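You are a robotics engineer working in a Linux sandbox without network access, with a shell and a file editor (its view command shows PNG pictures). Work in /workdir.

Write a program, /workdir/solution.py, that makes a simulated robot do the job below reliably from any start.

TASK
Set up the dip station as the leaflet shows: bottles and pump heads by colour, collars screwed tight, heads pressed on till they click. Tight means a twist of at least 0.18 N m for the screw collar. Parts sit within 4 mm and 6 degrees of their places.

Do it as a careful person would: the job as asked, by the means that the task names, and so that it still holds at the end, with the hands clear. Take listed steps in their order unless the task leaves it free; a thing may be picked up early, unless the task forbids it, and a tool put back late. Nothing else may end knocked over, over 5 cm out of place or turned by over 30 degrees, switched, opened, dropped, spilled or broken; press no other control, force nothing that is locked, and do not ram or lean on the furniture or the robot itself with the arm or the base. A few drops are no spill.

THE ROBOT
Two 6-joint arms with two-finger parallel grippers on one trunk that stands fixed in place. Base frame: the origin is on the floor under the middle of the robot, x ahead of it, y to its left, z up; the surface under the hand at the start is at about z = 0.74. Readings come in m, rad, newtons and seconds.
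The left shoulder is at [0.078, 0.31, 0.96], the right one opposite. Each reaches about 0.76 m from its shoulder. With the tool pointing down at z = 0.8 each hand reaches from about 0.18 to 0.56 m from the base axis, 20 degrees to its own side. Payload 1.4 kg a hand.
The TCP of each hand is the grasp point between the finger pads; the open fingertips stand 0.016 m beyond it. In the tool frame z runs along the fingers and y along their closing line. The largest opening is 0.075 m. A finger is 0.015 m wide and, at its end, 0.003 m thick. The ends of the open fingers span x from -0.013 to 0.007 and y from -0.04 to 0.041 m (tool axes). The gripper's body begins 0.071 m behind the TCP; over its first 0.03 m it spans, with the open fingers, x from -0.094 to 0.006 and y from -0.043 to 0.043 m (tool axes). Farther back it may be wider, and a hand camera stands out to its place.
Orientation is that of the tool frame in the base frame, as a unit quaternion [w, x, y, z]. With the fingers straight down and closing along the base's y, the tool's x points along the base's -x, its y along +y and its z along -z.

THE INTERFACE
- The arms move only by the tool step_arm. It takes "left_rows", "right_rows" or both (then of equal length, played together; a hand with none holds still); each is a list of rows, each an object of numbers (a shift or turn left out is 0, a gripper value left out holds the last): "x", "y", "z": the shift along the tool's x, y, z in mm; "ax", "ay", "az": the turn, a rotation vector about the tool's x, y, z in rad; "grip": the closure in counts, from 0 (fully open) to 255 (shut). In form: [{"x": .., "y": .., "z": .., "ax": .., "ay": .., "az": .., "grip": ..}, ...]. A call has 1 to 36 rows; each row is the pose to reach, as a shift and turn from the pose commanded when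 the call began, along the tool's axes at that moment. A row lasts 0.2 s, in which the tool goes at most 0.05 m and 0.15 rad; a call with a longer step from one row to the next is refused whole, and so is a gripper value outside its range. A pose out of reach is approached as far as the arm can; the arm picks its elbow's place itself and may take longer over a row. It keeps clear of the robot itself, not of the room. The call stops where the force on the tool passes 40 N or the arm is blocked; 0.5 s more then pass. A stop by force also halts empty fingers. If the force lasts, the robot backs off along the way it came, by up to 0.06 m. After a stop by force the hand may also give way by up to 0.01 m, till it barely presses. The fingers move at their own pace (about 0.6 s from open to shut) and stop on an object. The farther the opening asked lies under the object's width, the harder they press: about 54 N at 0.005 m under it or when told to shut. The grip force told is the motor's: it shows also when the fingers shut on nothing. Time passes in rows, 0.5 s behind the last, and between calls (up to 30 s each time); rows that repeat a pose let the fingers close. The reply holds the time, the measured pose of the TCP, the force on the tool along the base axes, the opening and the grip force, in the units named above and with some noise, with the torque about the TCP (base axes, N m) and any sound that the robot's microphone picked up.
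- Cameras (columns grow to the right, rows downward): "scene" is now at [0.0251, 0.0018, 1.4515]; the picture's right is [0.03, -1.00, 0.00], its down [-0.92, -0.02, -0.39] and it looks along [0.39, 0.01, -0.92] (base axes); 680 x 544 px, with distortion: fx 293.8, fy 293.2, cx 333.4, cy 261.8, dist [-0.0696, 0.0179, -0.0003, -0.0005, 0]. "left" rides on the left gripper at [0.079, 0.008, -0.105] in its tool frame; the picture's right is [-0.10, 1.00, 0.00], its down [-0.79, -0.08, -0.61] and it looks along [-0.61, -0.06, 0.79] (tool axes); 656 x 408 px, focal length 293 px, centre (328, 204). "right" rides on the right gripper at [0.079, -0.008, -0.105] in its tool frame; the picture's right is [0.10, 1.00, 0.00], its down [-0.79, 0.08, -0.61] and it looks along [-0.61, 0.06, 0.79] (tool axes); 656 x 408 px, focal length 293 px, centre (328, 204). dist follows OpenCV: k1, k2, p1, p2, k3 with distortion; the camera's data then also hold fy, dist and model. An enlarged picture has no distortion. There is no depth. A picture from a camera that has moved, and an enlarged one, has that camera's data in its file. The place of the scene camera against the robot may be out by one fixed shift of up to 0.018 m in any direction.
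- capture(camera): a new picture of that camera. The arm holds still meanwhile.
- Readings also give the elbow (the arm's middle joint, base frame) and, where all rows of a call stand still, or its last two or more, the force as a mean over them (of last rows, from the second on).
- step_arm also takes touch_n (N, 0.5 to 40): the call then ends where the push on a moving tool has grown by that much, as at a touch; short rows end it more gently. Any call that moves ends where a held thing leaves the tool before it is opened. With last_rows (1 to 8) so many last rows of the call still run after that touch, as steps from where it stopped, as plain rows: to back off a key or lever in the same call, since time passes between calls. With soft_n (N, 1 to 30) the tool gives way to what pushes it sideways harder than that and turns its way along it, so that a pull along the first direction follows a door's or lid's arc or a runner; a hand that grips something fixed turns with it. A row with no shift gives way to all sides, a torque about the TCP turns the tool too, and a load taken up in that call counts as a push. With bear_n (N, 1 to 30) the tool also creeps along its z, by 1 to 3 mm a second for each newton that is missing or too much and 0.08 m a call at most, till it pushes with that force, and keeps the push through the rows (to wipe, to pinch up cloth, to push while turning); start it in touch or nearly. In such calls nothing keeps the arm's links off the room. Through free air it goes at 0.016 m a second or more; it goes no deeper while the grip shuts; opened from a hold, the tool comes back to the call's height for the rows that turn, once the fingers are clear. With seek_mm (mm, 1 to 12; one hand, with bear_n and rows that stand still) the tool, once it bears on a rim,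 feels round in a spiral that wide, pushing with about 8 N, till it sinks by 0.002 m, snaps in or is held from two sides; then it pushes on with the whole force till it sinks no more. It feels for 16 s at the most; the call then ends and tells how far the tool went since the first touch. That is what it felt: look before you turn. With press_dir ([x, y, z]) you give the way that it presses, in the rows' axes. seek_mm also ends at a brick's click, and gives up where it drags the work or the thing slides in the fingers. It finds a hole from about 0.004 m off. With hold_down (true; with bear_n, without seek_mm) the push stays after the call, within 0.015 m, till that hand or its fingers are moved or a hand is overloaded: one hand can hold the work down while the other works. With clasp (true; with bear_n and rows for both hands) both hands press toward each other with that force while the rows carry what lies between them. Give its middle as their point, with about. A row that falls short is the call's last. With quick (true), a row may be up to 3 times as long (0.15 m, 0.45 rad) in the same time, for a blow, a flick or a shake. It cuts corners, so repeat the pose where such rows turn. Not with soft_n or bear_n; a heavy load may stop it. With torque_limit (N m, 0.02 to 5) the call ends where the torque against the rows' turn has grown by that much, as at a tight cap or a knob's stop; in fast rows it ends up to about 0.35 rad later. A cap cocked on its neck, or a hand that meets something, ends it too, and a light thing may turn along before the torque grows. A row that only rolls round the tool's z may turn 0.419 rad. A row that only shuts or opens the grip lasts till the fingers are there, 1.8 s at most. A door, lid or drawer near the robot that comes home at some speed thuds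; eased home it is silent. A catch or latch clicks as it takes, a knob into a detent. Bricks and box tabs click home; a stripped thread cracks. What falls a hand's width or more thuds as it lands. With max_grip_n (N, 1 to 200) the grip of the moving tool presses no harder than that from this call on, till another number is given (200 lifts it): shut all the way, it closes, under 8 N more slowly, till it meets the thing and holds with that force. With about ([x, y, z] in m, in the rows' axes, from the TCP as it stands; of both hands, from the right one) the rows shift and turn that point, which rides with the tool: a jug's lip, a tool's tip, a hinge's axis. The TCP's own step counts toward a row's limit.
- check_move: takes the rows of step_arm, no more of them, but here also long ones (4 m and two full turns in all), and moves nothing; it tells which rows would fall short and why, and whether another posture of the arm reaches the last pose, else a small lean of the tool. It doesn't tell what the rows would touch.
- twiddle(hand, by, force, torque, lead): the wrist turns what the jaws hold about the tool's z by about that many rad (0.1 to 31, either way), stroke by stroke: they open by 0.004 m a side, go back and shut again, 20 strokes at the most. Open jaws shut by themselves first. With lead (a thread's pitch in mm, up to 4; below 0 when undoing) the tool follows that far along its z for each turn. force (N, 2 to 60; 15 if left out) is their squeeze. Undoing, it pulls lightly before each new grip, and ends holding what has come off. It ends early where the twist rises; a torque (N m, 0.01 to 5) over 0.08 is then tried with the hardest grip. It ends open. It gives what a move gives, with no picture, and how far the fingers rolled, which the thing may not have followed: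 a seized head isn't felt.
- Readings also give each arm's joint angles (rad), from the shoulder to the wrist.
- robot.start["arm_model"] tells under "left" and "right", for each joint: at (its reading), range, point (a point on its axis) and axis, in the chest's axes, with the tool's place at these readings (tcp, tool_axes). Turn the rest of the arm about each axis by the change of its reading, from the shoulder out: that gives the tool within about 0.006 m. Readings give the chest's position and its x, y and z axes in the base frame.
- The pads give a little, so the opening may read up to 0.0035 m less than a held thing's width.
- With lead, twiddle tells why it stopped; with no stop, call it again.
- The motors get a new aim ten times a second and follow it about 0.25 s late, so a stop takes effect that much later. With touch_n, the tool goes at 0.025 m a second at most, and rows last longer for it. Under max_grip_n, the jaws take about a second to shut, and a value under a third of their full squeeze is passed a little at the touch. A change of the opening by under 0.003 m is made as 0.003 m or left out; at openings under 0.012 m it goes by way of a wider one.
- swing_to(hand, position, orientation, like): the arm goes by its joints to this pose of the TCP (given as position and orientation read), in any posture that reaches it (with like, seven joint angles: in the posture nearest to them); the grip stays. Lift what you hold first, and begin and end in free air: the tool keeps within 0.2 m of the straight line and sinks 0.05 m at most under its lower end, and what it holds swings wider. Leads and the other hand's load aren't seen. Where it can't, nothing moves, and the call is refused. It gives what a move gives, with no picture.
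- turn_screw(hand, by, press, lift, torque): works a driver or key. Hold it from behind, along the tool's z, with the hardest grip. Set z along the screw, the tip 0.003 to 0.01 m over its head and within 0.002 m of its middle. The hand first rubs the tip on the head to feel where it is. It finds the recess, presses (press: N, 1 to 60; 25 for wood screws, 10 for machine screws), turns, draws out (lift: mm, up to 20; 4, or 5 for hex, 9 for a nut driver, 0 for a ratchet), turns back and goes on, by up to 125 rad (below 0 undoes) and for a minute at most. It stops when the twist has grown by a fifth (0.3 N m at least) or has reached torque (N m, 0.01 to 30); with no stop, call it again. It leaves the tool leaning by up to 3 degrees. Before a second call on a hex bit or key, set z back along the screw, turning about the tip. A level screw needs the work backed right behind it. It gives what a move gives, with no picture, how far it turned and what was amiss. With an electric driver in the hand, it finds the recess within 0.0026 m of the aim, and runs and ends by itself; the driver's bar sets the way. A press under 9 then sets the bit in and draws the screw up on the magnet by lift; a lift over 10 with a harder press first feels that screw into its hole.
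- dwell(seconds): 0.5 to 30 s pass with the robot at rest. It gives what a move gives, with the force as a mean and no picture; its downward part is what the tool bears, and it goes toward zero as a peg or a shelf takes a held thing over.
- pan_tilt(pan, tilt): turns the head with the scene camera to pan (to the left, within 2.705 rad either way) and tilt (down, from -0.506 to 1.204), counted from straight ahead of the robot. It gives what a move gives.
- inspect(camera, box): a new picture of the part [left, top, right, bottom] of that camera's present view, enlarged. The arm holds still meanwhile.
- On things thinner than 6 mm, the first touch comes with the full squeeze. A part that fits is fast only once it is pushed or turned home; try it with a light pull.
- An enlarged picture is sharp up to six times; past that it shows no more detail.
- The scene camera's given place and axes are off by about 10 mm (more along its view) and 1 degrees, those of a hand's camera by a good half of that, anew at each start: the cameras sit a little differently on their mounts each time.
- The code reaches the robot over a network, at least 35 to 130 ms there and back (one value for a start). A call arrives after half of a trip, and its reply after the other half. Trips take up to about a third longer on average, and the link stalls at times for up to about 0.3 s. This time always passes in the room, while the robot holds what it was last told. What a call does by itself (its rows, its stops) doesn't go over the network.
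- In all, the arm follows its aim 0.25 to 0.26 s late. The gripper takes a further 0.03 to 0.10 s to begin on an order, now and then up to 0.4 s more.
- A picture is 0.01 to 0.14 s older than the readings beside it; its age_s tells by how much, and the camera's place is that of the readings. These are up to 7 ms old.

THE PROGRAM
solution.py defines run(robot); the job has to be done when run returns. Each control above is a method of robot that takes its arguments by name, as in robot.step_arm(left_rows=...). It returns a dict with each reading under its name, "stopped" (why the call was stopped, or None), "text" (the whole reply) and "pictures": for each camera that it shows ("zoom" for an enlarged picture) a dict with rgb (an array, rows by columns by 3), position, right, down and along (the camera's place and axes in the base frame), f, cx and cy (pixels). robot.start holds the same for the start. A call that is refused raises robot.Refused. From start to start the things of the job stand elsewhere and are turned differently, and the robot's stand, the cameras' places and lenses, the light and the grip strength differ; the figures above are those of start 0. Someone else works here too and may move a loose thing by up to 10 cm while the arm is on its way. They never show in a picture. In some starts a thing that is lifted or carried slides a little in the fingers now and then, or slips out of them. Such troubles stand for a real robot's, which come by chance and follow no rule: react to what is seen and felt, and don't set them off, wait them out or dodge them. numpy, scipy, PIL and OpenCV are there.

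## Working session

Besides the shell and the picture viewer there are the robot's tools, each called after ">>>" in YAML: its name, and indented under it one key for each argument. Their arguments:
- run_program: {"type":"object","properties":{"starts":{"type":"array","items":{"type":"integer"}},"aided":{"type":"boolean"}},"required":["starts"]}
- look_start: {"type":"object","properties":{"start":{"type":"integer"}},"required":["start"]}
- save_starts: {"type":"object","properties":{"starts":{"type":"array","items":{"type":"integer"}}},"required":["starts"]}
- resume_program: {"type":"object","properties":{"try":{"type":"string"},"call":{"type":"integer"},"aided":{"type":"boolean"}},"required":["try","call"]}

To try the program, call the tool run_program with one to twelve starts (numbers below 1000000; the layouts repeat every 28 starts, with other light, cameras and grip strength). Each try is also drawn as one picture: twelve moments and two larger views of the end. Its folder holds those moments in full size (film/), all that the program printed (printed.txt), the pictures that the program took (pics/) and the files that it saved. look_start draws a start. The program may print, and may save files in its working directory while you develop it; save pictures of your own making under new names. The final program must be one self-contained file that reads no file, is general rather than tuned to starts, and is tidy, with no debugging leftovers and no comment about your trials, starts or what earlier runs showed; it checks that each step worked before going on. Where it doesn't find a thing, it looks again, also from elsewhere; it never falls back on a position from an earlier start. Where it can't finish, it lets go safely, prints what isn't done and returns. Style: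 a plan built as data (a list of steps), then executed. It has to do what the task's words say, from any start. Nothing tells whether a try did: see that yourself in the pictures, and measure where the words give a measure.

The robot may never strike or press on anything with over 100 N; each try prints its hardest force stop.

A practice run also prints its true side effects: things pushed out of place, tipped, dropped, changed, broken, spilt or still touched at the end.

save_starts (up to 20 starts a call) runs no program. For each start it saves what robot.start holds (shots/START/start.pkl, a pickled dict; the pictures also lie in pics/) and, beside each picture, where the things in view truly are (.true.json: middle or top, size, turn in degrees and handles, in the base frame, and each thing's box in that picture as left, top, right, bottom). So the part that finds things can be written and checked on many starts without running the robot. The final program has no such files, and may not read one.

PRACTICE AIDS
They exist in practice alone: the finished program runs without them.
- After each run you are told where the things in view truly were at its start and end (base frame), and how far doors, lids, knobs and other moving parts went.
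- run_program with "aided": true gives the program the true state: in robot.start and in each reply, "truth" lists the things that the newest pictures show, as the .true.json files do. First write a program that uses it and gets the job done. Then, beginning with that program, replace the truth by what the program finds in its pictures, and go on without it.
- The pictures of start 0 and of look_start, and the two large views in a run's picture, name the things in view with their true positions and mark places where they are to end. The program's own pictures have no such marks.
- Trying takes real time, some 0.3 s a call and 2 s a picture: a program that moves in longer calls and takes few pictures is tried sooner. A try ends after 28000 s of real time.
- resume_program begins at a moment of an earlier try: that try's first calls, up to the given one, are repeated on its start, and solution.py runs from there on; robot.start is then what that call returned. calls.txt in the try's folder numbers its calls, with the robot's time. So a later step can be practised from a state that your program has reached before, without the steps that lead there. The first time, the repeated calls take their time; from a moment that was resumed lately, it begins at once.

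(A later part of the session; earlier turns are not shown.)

View /workdir/view/m.jpg

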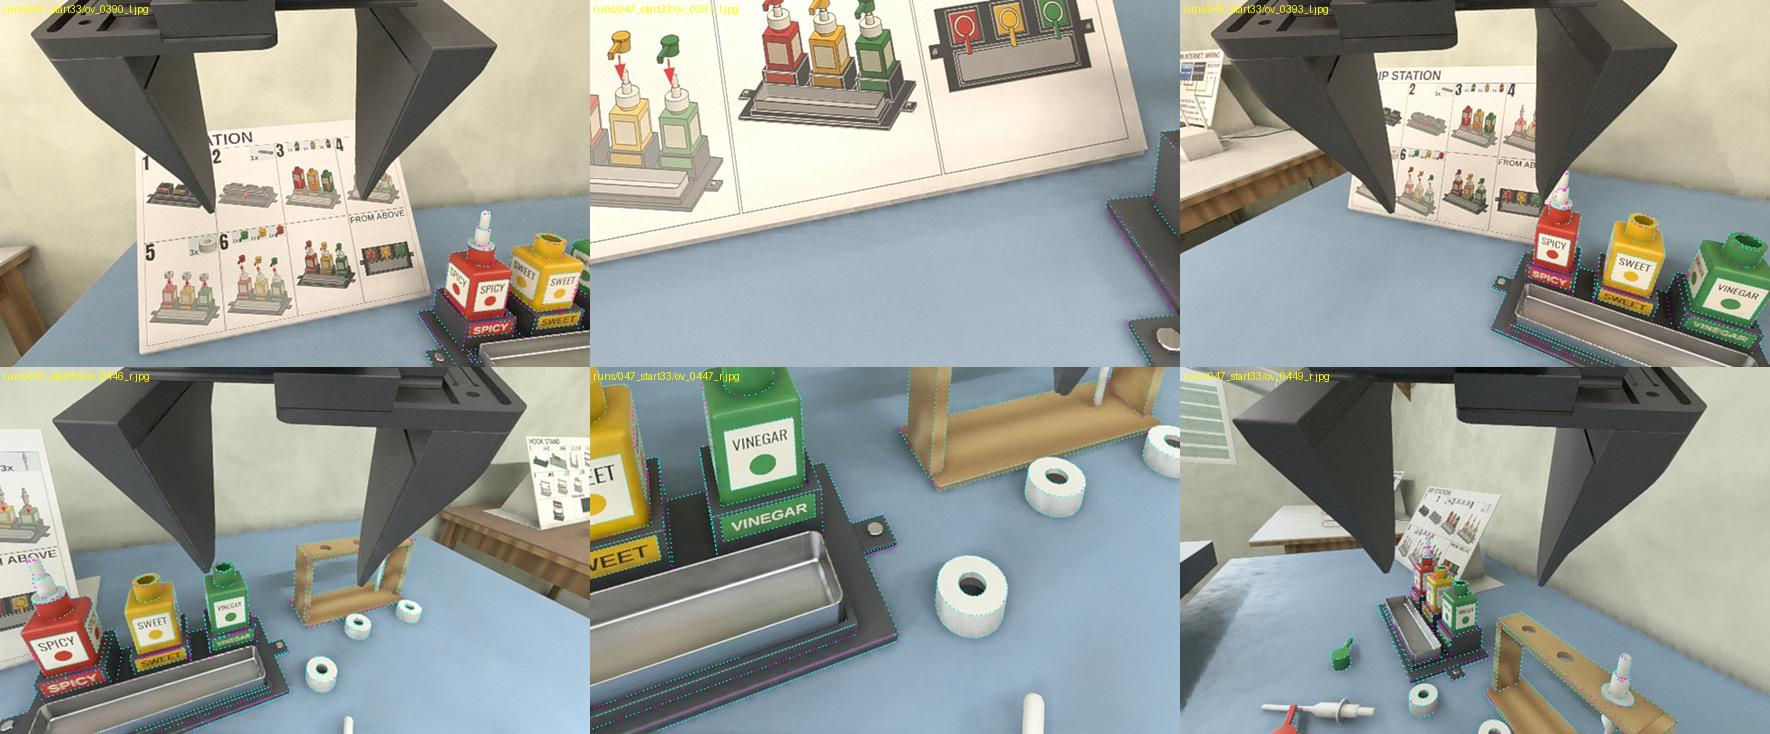

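```bash
cd /workdir && wc -l src/*.py && cat tools/build.py && cat src/h_job.py
```

```text
    83 src/a_math.py
   129 src/b_solid.py
    94 src/c_models.py
   392 src/d_vision.py
   304 src/e_arm.py
   310 src/f_scene.py
   256 src/g_plan.py
   501 src/h_job.py
  2069 total
import sys,glob,argparse
p=argparse.ArgumentParser();p.add_argument('--final',action='store_true');p.add_argument('--resume');p.add_argument('--last',type=int,default=999);p.add_argument('--exp');p.add_argument('--out',default='/workdir/solution.py')
a=p.parse_args()
s=''.join(open(f).read() for f in sorted(glob.glob('/workdir/src/*.py')))
if not a.final:
    s+=open('/workdir/tools/hooks.py').read()+f'\nRESUME={("/workdir/"+a.resume) if a.resume else None!r}\nLAST={a.last}\n'
    if a.exp:s+=open(a.exp).read()
compile(s,'solution.py','exec');open(a.out,'w').write(s);print(len(s.split('\n')),'lines')


# ---------------------------------------------------------------- the job

TRIES = 7

Step = namedtuple('Step', 'text action arguments')


class Job:
    def __init__(self, robot):
        self.scene = Scene(robot)
        self.planner = Planner(self.scene)
        self.hands, self.order = self.scene.hands, None

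    # ------------------------------------------------------------ moving and looking

    def other(self, hand):
        return self.hands[hand is self.hands[0]]

    def travel(self, hand, goal, opening=None):
        reply = hand.follow(self.planner.route(hand, goal, 0.018 if hand.held else 0.03), opening)
        if reply['stopped']:
            raise Trouble(f"the {hand.side} hand was stopped on its way: {reply['stopped']}")

    def park(self, hand, point=None):
        """Takes a hand aside, from where it looks at a point if one is given."""
        goal = view_pose(hand, PARK) if point is None else watch_pose(hand, point)
        if norm(difference(hand.pose, goal) * [1, 1, 1, *[0 if point is None else .3] * 3]) > 0.03:
            self.travel(hand, goal, FULL_OPENING)
            self.scene.look(hand)

    def go_to_look(self, hand, goal):
        try:
            self.park(self.other(hand))
            self.travel(hand, goal, FULL_OPENING)
        except Trouble as trouble:
            print(trouble)
            say('TROUBLE on the way to look', trouble)

    def survey(self):
        """Looks over the table till every part has shown in two pictures and the pockets' labels are clear."""
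        scene = self.scene
        clear = lambda: scene.labels() and all(thing.trust == SURE for thing in scene.things)
        for views in (VIEWS, MORE_VIEWS):
            for hand in self.hands:
                for view in views:
                    if views is VIEWS or not clear():
                        self.go_to_look(hand, view_pose(hand, view))
                        scene.take_stock(hand)
        if not scene.labels() or not scene.rack.trust:
            raise Trouble("the pockets' labels or the rack don't show")
        self.order, scene.surveyed = scene.labels(), True
        scene.station.solids = station_solids(self.order)

    def track_down(self, thing):
        """Finds a thing however it lies, by close looks from two sides: where it was, where its paint shows, and all over."""
        scene, traces, tried, thing.trust = self.scene, [], [], LOST
        spot = np.r_[np.clip(thing.points.mean(0)[:2], (0.3, -0.45), (FAR, 0.45)), TABLE + 0.025]
        everywhere = sorted((np.array([x, y, spot[2]]) for x in (0.3, 0.5, 0.66) for y in (-0.4, -0.14, 0.14, 0.4)),
                            key=lambda place: norm(place - spot))
        while spot is not None and len(tried) < 16:
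            say('TRACK', thing.name, spot / MM)
            close, tried = [], tried + [spot]
            for hand, goal in self.planner.vantages(spot):
                self.go_to_look(hand, goal)
                traces.append(scene.trace(hand))
                close.append(scene.trace(hand, spot))
            spots = scene.spots(traces + close, thing)
            if scene.recognise(close, thing, spots):
                return
            spot = next((spot for spot in spots + everywhere if norm(spot - tried).min() > 0.03), None)

    def search(self, thing):
        """Makes sure of a thing's place, and looks for whatever else is lost, as it may be in the way."""
        scene = self.scene
        for other in [thing, *scene.things, thing]:
            if other.trust < (SURE if other is thing else SEEN) and other.vain_searches < (4 if other is thing else 1):
                self.track_down(other)
                other.vain_searches += not other.trust
        if not thing.trust:
            raise Trouble(f"the {thing.name} can't be found")

    def watch(self, hand, thing, *beside):
        """Looks at a thing with the hand at work and, enlarged, with the other one."""
        pictures = self.scene.look(hand, thing) + self.scene.look(self.other(hand), thing, thing.points.mean(0))
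        return self.scene.confirm(pictures, thing, thing.in_grip(5, 5) if thing.parent else thing.doubt(4, 4, 3, 4), *beside)

    # ------------------------------------------------------------ taking and putting down

    def grip(self, thing, hand, grasp, width):
        scene = self.scene
        self.travel(hand, backed_off(thing.world @ grasp), FULL_OPENING)
        pictures, planned = scene.look(hand, focus=thing), thing.world
        if paint_match(pictures[0], scene.known(), thing)[2] > 0.25 and not scene.confirm(pictures, thing, thing.on_table(6, 6)):
            scene.find_again(pictures[0], thing)
        if thing.trust < SURE or norm(thing.position - planned[:3, 3]) > 15 * MM:
            raise Trouble(f"the {thing.name} isn't where it was")
        hand.move(backed_off(thing.world @ grasp, 24 * MM), 0.01, opening=width + 14 * MM)
        hand.settle(backed_off(thing.world @ grasp, 24 * MM), 1.5 * MM, 2)
        for force in (8, 10):
            if not hand.move(thing.world @ grasp, 0.005, touch_n=force)['stopped']:
                break
        if norm(hand.pose[:3, 3] - (thing.world @ grasp)[:3, 3]) > 9 * MM:
            self.give_up_grasp(thing, grasp, 'met something at')
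        scene.confirm(scene.look(hand, focus=thing), thing, thing.on_table(2, 2))
        hand.settle(thing.world @ grasp, 1.3 * MM, 3)
        hand.still(2, 0.)
        say('  gripped', hand.opening / MM, difference(hand.pose, thing.world @ grasp) / U, hand.force)
        if abs(hand.opening - width) > 5 * MM:
            self.give_up_grasp(thing, grasp, 'missed')
        scene.pick_up(hand, thing, grasp)

    def give_up_grasp(self, thing, grasp, mishap):
        thing.trust = SEEN
        self.planner.failed.append(thing.world @ grasp)
        raise Trouble(f'the fingers {mishap} the {thing.name}')

    def take(self, thing, hand, grasp, width):
        self.grip(thing, hand, grasp, width)
        pinch, gripped = apply(grasp, thing.kind.point), thing.local
        hand.move(raised(hand.pose, self.planner.way_out(thing)), 0.008)
        self.scene.look(self.other(hand), focus=thing)
        self.scene.confirm(self.scene.look(hand, focus=thing), thing, thing.in_grip(4, 5))
        if norm(apply(thing.local, pinch) - apply(gripped, pinch)) > min(4 * MM + thing.kind.height / 4, 12 * MM):
            raise Trouble(f'the {thing.name} slid in the fingers')

    def line_up(self, hand, goal, *beside):
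        """Brings the held thing to a pose, which goal() gives by what is known, till the cameras agree."""
        thing, sightings = hand.held, 0
        for _ in range(4):
            seen = self.watch(hand, thing, *beside)
            miss, sightings = difference(thing.world, goal()), sightings + seen
            say('  line up', miss / U)
            if seen and norm(miss * [1, 1, .25, .04, .04, .06]) < 1.4 * MM:
                return
            hand.settle(goal() @ inverse(thing.local), 1.1 * MM, 5)
        if not sightings:
            raise Trouble(f"the {thing.name} doesn't show in the fingers as it was taken")

    def lower(self, hand, rest, *forces, step=0.003):
        """Moves the held thing down onto a pose till it is pushed back; if that is short of it, again with the next force."""
        for force in forces:
            hand.move(raised(rest, -3 * MM) @ inverse(hand.held.local), step, touch_n=force)
            say('  lowered', difference(hand.held.world, rest) / U, hand.force)
            if hand.held.position[2] < rest[2, 3] + 1.5 * MM:
                break

    def let_go(self, hand, rest, doubt):
        """Opens and backs off. The thing is taken to come to rest as high and as level as the given pose."""
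        thing, hand.held = hand.held, None
        spin = yaw_of(thing.world[:3, :3] @ rest[:3, :3].T)
        thing.local = pose(np.r_[thing.position[:2], rest[2, 3]], turn(UP * spin) @ rest[:3, :3])
        thing.parent, thing.trust = None, SEEN
        self.scene.place(thing, thing.local, thing.doubt(*doubt))
        hand.still(2, hand.opening + 8.5 * MM)
        hand.move(backed_off(hand.pose), 0.01)
        hand.still(1, FULL_OPENING)

    def put_down(self, hand, place):
        thing = hand.held
        self.watch(hand, thing)
        hand.settle(raised(place.pose, place.lift) @ inverse(thing.local), 2 * MM, 2)
        self.lower(hand, place.pose, 3, 5)
        on_table = apply(place.pose, thing.skin)[:, 2].min() < TABLE + 12 * MM
        rest = thing.toppled(place.pose) if on_table else place.pose
        self.let_go(hand, rest, (1.5, 0.2, 0.1, 1.5))
        if norm(difference(rest, place.pose)[3:]) > 12 * DEG or not self.watch(hand, thing):
            thing.trust = LOST

    def holes(self, pump):
        """The free holes in which a pump can hang."""
        scene = self.scene
        holes = [raised(bottle.world, (NECK_TOP - FLANGE) * MM) for bottle in scene.bottles.values()] + scene.slots()
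        return [Place(hole, (FLANGE + 8) * MM) for hole in holes
                if all(norm(hole[:3, 3] - other.position) > 0.02 for other in scene.known(pump) if other in scene.pumps)]

    def relays(self, thing):
        """Places where a thing may be put down to be taken anew, in groups from the handiest on."""
        scene, known = self.scene, self.scene.known(thing)
        groups = [self.holes(thing)] if thing in scene.pumps else []
        lying = [side for side in thing.kind.sides if abs(side[2]) < 1 and tilt_of(thing.world) > 30 * DEG]
        for sides, x, pitch in (([-UP], 0.44, 0.06), ([-UP], 0.36, 0.06), (lying, 0.4, 0.12)):
            spots = [upright((x, y, TABLE), yaw * DEG) @ thing.resting(side) for y in np.arange(-0.24, 0.25, pitch)
                     for side in sides for yaw in range(0, 360 if sides is lying else thing.kind.period, 45)]
            if sides is lying or thing not in scene.pumps:
                groups.append([Place(spot, 20 * MM) for spot in spots if gaps(known, apply(spot, thing.skin)).min() > 20 * MM])
        return groups

    def free(self, thing):
        """Takes a thing that lies badly, or else a loose one beside it, to an open place, turning it toward upright."""
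        scene = self.scene
        apart = lambda other: gaps([other], thing.points).min()
        beside = sorted((other for other in scene.known(thing) if other.loose and apart(other) < 0.05), key=apart)
        for least, other in product((0.15, 0.03), [thing] + beside):
            grasp = self.planner.rescue(other, self.rest_tilt(other), least)
            if grasp:
                say('RESCUE', other.name, grasp.hand.side, 'w %.0f' % (grasp.width / MM), 'tool z', np.round((other.world @ grasp.pose)[:3, 2], 2).tolist(), 'slant %.2f' % (other.world @ grasp.pose)[2, 1], apply(grasp.pose, TIP) / MM)
                self.park(self.other(grasp.hand), other.position)
                other.haunts = [other.world]
                self.take(other, *grasp)
                return self.put_away(grasp.hand)
        thing.trust = SEEN
        raise Trouble(f'no grasp takes the {thing.name}')

    def rest_tilt(self, thing):
        """How a thing is best put on the table: pumps can't stand."""
        return 90 * DEG * (thing in self.scene.pumps)

    def fetch(self, thing, goal):
        """Gets a thing into a hand over its goal, regrasping on the way as needed. Returns the hand and the final pose."""
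        for _ in range(8):
            self.search(thing)
            ready = tilt_of(thing.world) < 10 * DEG or thing.loose and thing.kind.height > 50 * MM
            hop = ready and self.planner.hop(thing, goal, self.relays(thing))
            if not hop:
                self.free(thing)
                continue
            grasp, place, last = hop
            hand, thing.haunts = grasp.hand, [p for p in (thing.world, place.pose) if apply(p, thing.skin)[:, 2].min() > TABLE + 3 * MM]
            say('HOP', thing.name, hand.side, 'lean %.0f' % (tilt_of(grasp.pose @ np.diag([1, -1, -1, 1])) / DEG), last, place.pose[:3, 3] / MM, 'tilt %.0f>%.0f' % (tilt_of(thing.world) / DEG, tilt_of(place.pose) / DEG))
            self.park(self.other(hand), raised(place.pose, place.lift)[:3, 3])
            self.take(thing, *grasp)
            self.travel(hand, raised(place.pose, place.lift) @ inverse(thing.local))
            self.scene.belief.loosen(thing, thing.in_grip(1, 1))
            if last:
                return hand, place.pose
            self.put_down(hand, place)
        raise Trouble(f"the {thing.name} can't be brought to its place")

    def put_away(self, hand):
        """Gets rid of what a hand holds: lets go of it where it is fast, else puts it down on the handiest free place."""
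        thing = hand.held
        if thing.seated:
            return self.let_go(hand, thing.world, (2, 2, 2, 3))
        self.watch(hand, thing)
        hand.move(raised(hand.pose, self.planner.way_out(thing)), 0.008)
        place = self.planner.release(hand, self.rest_tilt(thing))
        say('RELEASE', thing.name, place.pose[:3, 3] / MM, 'tilt %.0f lean %.0f' % (tilt_of(place.pose) / DEG, 180 - tilt_of(place.pose @ inverse(thing.local)) / DEG))
        self.park(self.other(hand), place.pose[:3, 3])
        self.travel(hand, raised(place.pose, place.lift) @ inverse(thing.local))
        self.put_down(hand, place)

    def recover(self):
        """Empties both hands and takes them clear of the work."""
        for hand in sorted(self.hands, key=lambda hand: hand.pose[2, 3]):
            for tries_left in (2, 1, 0):
                try:
                    hand.still(2)
                    if hand.held and tries_left:
                        self.put_away(hand)
                    elif hand.held:
                        self.lower(hand, hand.held.toppled(hand.held.world), 4)
                        self.let_go(hand, hand.held.world, (5, 5, 5, 5))
                    elif hand.opening < FULL_OPENING - 5 * MM:
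                        hand.still(2, hand.opening + 10 * MM)
                        hand.move(backed_off(hand.pose, 30 * MM), 0.01)
                        hand.still(1, FULL_OPENING)
                    break
                except Trouble as trouble:
                    print(trouble)
                    say('TROUBLE in recovery', trouble)

    # ------------------------------------------------------------ the steps

    def insert(self, thing, base, seat, depth):
        """Puts a thing into a seat of this depth, given in the axes of its base."""
        self.search(thing)
        if not thing.sits(base.world @ seat):
            hand, goal = self.fetch(thing, Place(base.world @ seat, depth + 18 * MM))
            seat = inverse(base.world) @ goal
            for _ in range(5):
                self.line_up(hand, lambda: raised(base.world @ seat, depth + 5 * MM), base)
                self.lower(hand, base.world @ seat, 5, 7)
                miss = difference(thing.world, base.world @ seat)
                if max(2 * MM, depth - 8 * MM) < miss[2] < depth + 3 * MM and norm(miss[:2]) < 4 * MM:
                    hand.still(3, bear_n=8, seek_mm=4)
                    self.lower(hand, base.world @ seat, 6)
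                self.watch(hand, thing, base)
                if thing.sits(base.world @ seat):
                    break
                say('  not in', difference(thing.world, base.world @ seat) / U)
                hand.move(raised(hand.pose, (base.world @ seat)[2, 3] + depth + 8 * MM - thing.position[2]), 0.005)
            else:
                raise Trouble(f"the {thing.name} doesn't go in")
            self.let_go(hand, base.world @ seat, (1.5, 1.5, 1.5, 1.5))
            seen = self.watch(hand, thing, base)
            say('SEATED', thing.name, difference(thing.world, base.world @ seat) / U)
            if not seen or not thing.sits(base.world @ seat):
                raise Trouble(f"the {thing.name} doesn't show in its seat")
        thing.seated = True

    def put_pan(self):
        self.insert(self.scene.pan, self.scene.station, pose(np.array([RECESS_X, 0, PLATE_TOP]) * MM), (RECESS_TOP - PLATE_TOP) * MM)
        self.scene.pan.solids = OPEN_PAN

    def put_bottle(self, pocket):
        self.insert(self.scene.bottles[self.order[pocket]], self.scene.station,
                    pose(np.array([0, POCKET_Y[pocket], PLATE_TOP]) * MM), (POCKET_TOP - PLATE_TOP) * MM)

    def put_pump(self, pocket):
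        pumps, bottle = self.scene.pumps, self.scene.bottles[self.order[pocket]]
        for k, pump in enumerate(pumps):
            if pump.trust and pump.sits(raised(bottle.world, (NECK_TOP - FLANGE) * MM)):
                pumps[k], pumps[pocket] = pumps[pocket], pump
        self.insert(pumps[pocket], bottle, pose(UP * (NECK_TOP - FLANGE) * MM), FLANGE * MM)

    def parts(self, pocket):
        scene, colour = self.scene, self.order[pocket]
        return scene.bottles[colour], scene.pumps[pocket], scene.collars[pocket], scene.heads[colour]

    def hang_collar(self, pocket):
        """Threads a collar over its pump and leaves it on the bottle's neck."""
        bottle, pump, collar, _ = self.parts(pocket)
        over = lambda height, axes: pose(apply(pump.world, UP * height * MM), axes)
        hung = lambda slack: norm(collar.position - apply(bottle.world, UP * THREAD_START * MM)) < slack * MM
        self.search(collar)
        if not hung(9):
            rise = pump.position[2] - bottle.position[2] + (STEM_TOP + 14 - THREAD_START) * MM
            hand, goal = self.fetch(collar, Place(raised(bottle.world, THREAD_START * MM), rise))
            threaded = lambda: collar.position[2] < apply(pump.world, UP * (BARREL_TOP - 5) * MM)[2]
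            for attempt in range(4):
                self.line_up(hand, lambda: over(BARREL_TOP - 12 if threaded() else STEM_TOP + 4, goal[:3, :3]), pump, bottle)
                self.lower(hand, over(THREAD_START - NECK_TOP + FLANGE, goal[:3, :3]), 3, 4)
                if hung(4) or threaded() and attempt:
                    break
            else:
                raise Trouble("a collar doesn't go over its pump")
            self.let_go(hand, goal, (2, 4, 2, 0))
            if not self.watch(hand, collar, pump, bottle) or not hung(9):
                raise Trouble("a collar doesn't show on its bottle")
        collar.seated = True
        say('HUNG', difference(collar.world, bottle.world) / U)

    def twist_home(self, hand, centre):
        """Turns what is gripped in small steps till it resists well, and takes the twist off again.
        Returns how far it went before it was firm, or None if it didn't get firm."""
        start, firm = hand.pose, []
        turned = lambda: -yaw_of(hand.pose @ inverse(start))
        for _ in range(20):
            stopped = hand.follow([swung(start, centre, -turned() - 0.04)], rest=2)['stopped']
            firm += [turned()] * bool(hand.torque[2] > FIRM_TWIST)
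            if stopped or hand.torque[2] > TWIST or len(firm) > 5:
                break
        went = firm[0] if hand.torque[2] > FIRM_TWIST else None
        say('    twist', np.array(firm) / DEG, np.round(hand.torque, 2).tolist(), hand.force)
        for _ in range(5):
            hand.follow([swung(start, centre, 0.007 - turned())], rest=2)
            if hand.torque[2] < 0.1:
                break
        return went

    def put_collar(self, pocket):
        """Runs a collar down in long strokes, then tightens it from a centred grip till a new grip finds it still tight."""
        scene, (bottle, pump, collar, _) = self.scene, self.parts(pocket)
        if not collar.seated:
            self.hang_collar(pocket)
        hand, lean, first, last = self.planner.arc(collar)
        last, width = max(last, first - 100 * DEG), collar.kind.width
        say('ARC', hand.side, lean / DEG, first / DEG, last / DEG)
        self.park(self.other(hand), collar.position)
        grasp = lambda heading: pose(collar.position) @ grasp_of(collar.kind, heading, lean)
        self.travel(hand, backed_off(grasp(first)), width + 14 * MM)
        self.watch(hand, collar, pump, bottle)
        hand.move(grasp(first), 0.006, touch_n=8)
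        heading, down, twists = first, False, []
        for _ in range(26):
            hand.follow([grasp(h) for h in np.linspace(heading, first, int(abs(first - heading) / 0.12) + 2)[1:]])
            scene.confirm(scene.look(hand, collar), collar, collar.doubt(1, 3, 1, 0), pump, bottle)
            hand.settle(grasp(first), 1.1 * MM if down else 1.8 * MM, 4)
            hand.still(2, 0.)
            if abs(hand.opening - width) > 5 * MM:
                raise Trouble('the fingers missed a collar')
            start = hand.pose
            if down:
                twists.append(self.twist_home(hand, collar.position))
                down = twists[-1] is not None
                say('    before release', dev_collar(self, hand, collar))
            else:
                twists = []
                down = bool(hand.follow([swung(start, collar.position, -angle, -angle * LEAD)
                                         for angle in np.arange(0.08, first - last, 0.08)], torque_limit=0.3)['stopped'])
            stroke = -yaw_of(hand.pose @ inverse(start))
            heading, height = first - stroke, max(collar.position[2] - stroke * LEAD, bottle.position[2] + THREAD_END * MM)
            say('  stroke %.0f' % (stroke / DEG), np.round(hand.torque, 2).tolist(), hand.force, difference(collar.world, bottle.world)[:3] / MM)
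            scene.place(collar, pose(np.r_[apply(bottle.world, UP * THREAD_END * MM)[:2], height]), collar.doubt(.5, .7, .5, 0))
            hand.still(2, width + 10 * MM)
            if down: say('    after release', dev_collar(self, hand, collar))
            if down and len(twists) > 1 and twists[-1] < 5 * DEG:
                break
        else:
            raise Trouble("a collar doesn't get tight")
        hand.move(backed_off(hand.pose), 0.01, opening=width + 14 * MM)
        scene.belief.loosen(collar, collar.doubt(1, 2, 1, 0))
        seen = self.watch(hand, collar, pump, bottle)
        say('TIGHT', difference(collar.world, bottle.world) / U, dev_collar(self, hand, collar))
        if seen and not collar.sits(raised(bottle.world, THREAD_END * MM)):
            raise Trouble("a collar is stiff but isn't down on its bottle")

    def snap_on(self, hand):
        """Presses the held thing down ever harder till it clicks, and eases off again. Returns whether it clicked."""
        eased, resting = hand.aim, hand.force[2]
        for _ in range(9):
            reply = hand.press(4, 2)
            clicked = 'snap' in reply['text'] or 'click' in reply['text']
            say('  press', hand.force)
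            if clicked or reply['stopped'] or max(hand.force[2] - resting, norm(hand.force) - 2) > 31:
                break
        if not reply['stopped']:
            hand.play([*np.linspace(hand.aim, eased + 0.06 * (hand.aim - eased), 5)[1:]])
        self.scene.belief.loosen(hand.frame, 3 * hand.SLACK)
        return clicked

    def put_head(self, pocket):
        """Presses a head onto its pump's stem and turns its spout over the pan. It is aimed a little short, since the soft
        wrist lets it slide outward at the touch."""
        scene, (bottle, pump, _, head) = self.scene, self.parts(pocket)
        over = lambda height: pose(apply(pump.world, UP * (STEM_TOP + height) * MM), scene.station.world[:3, :3])
        if head.seated:
            self.search(head)
            hop = self.planner.hop(head, Place(over(-SOCKET), 0), [])
            if not hop:
                raise Trouble(f'no grasp turns the {head.name}')
            hand = hop[0].hand
            self.park(self.other(hand), head.position)
            self.grip(head, *hop[0])
            head.seated = True
        else:
            hand, _ = self.fetch(head, Place(over(-2), 17 * MM))
        short = -1.3 * MM * unit(hand.pose[:3, 2] * [1, 1, 0])
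        for _ in range(8):
            if head.seated:
                break
            self.line_up(hand, lambda: shifted(over(4), short), pump, bottle)
            for force in (3, 4, 6):
                self.lower(hand, shifted(over(-SOCKET), short), force, step=0.002)
                self.watch(hand, head, pump, bottle)
                miss = difference(head.world, over(0))
                say('ON', miss / U)
                if miss[2] < -0.8 * MM or norm(miss[:2]) > 2 * MM:
                    break
            if miss[2] < -0.8 * MM and norm(miss[:2]) < 3 * MM:
                head.seated = self.snap_on(hand)
                self.watch(hand, head, pump, bottle)
                head.seated |= head.position[2] < over(1.5 - SOCKET)[2, 3]
            if not head.seated:
                hand.move(raised(hand.pose, over(5)[2, 3] - head.position[2]), 0.003)
        if not head.seated:
            raise Trouble(f"the {head.name} doesn't click on")
        askew = difference(head.world, over(0))[5]
        if abs(askew) > 2 * DEG:
            hand.move(swung(hand.pose, head.position, -askew), 0.005)
        self.let_go(hand, over(-SOCKET), (2, 2, 1.5, 3))
        seen = self.watch(hand, head, pump, bottle)
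        say('HEAD', difference(head.world, over(0)) / U)
        if not seen or not head.sits(over(-SOCKET)):
            head.seated = not seen or head.position[2] < over(3 - SOCKET)[2, 3]
            raise Trouble(f"the {head.name} doesn't show straight on its pump")

    def finish(self):
        for hand in self.hands:
            self.park(hand)

    def plan(self):
        """The stages in the leaflet's order. The steps of one stage may be done in any order."""
        each = lambda text, action, pockets: [Step(text.format(('left', 'middle', 'right')[k]), action, (k,)) for k in pockets]
        return [[Step(f'check the {hand.side} camera', self.scene.calibrate_camera, (hand,)) for hand in self.hands],
                [Step('find the parts', self.survey, ())],
                [Step('put the drip pan into its recess', self.put_pan, ())],
                each('put the {} bottle into its pocket', self.put_bottle, (1, 0, 2)),
                each('put a pump into the {} bottle', self.put_pump, (0, 1, 2)),
                each('screw a collar onto the {} bottle', self.put_collar, (0, 1, 2)),
                each('press the head onto the {} pump', self.put_head, (1, 0, 2)),
                [Step('take the hands clear', self.finish, ())]]

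    def attempt(self, step):
        try:
            step.action(*step.arguments)
            return True
        except (Trouble, ValueError) as trouble:
            print(f'{step.text}: {trouble}')
            self.recover()
            return False

    def execute(self, plan):
        """Works through the stages; a step that fails comes up again after the others of its stage. Returns those not done."""
        left = [step for stage in plan for step in stage]
        for stage in plan:
            for step in stage * TRIES:
                if step in left and self.attempt(step):
                    left.remove(step)
            if any(step in left for step in stage):
                self.attempt(plan[-1][-1])
                break
        return left


def run(robot):
    job = Job(robot)
    for step in job.execute(job.plan()):
        print('not done:', step.text)
```

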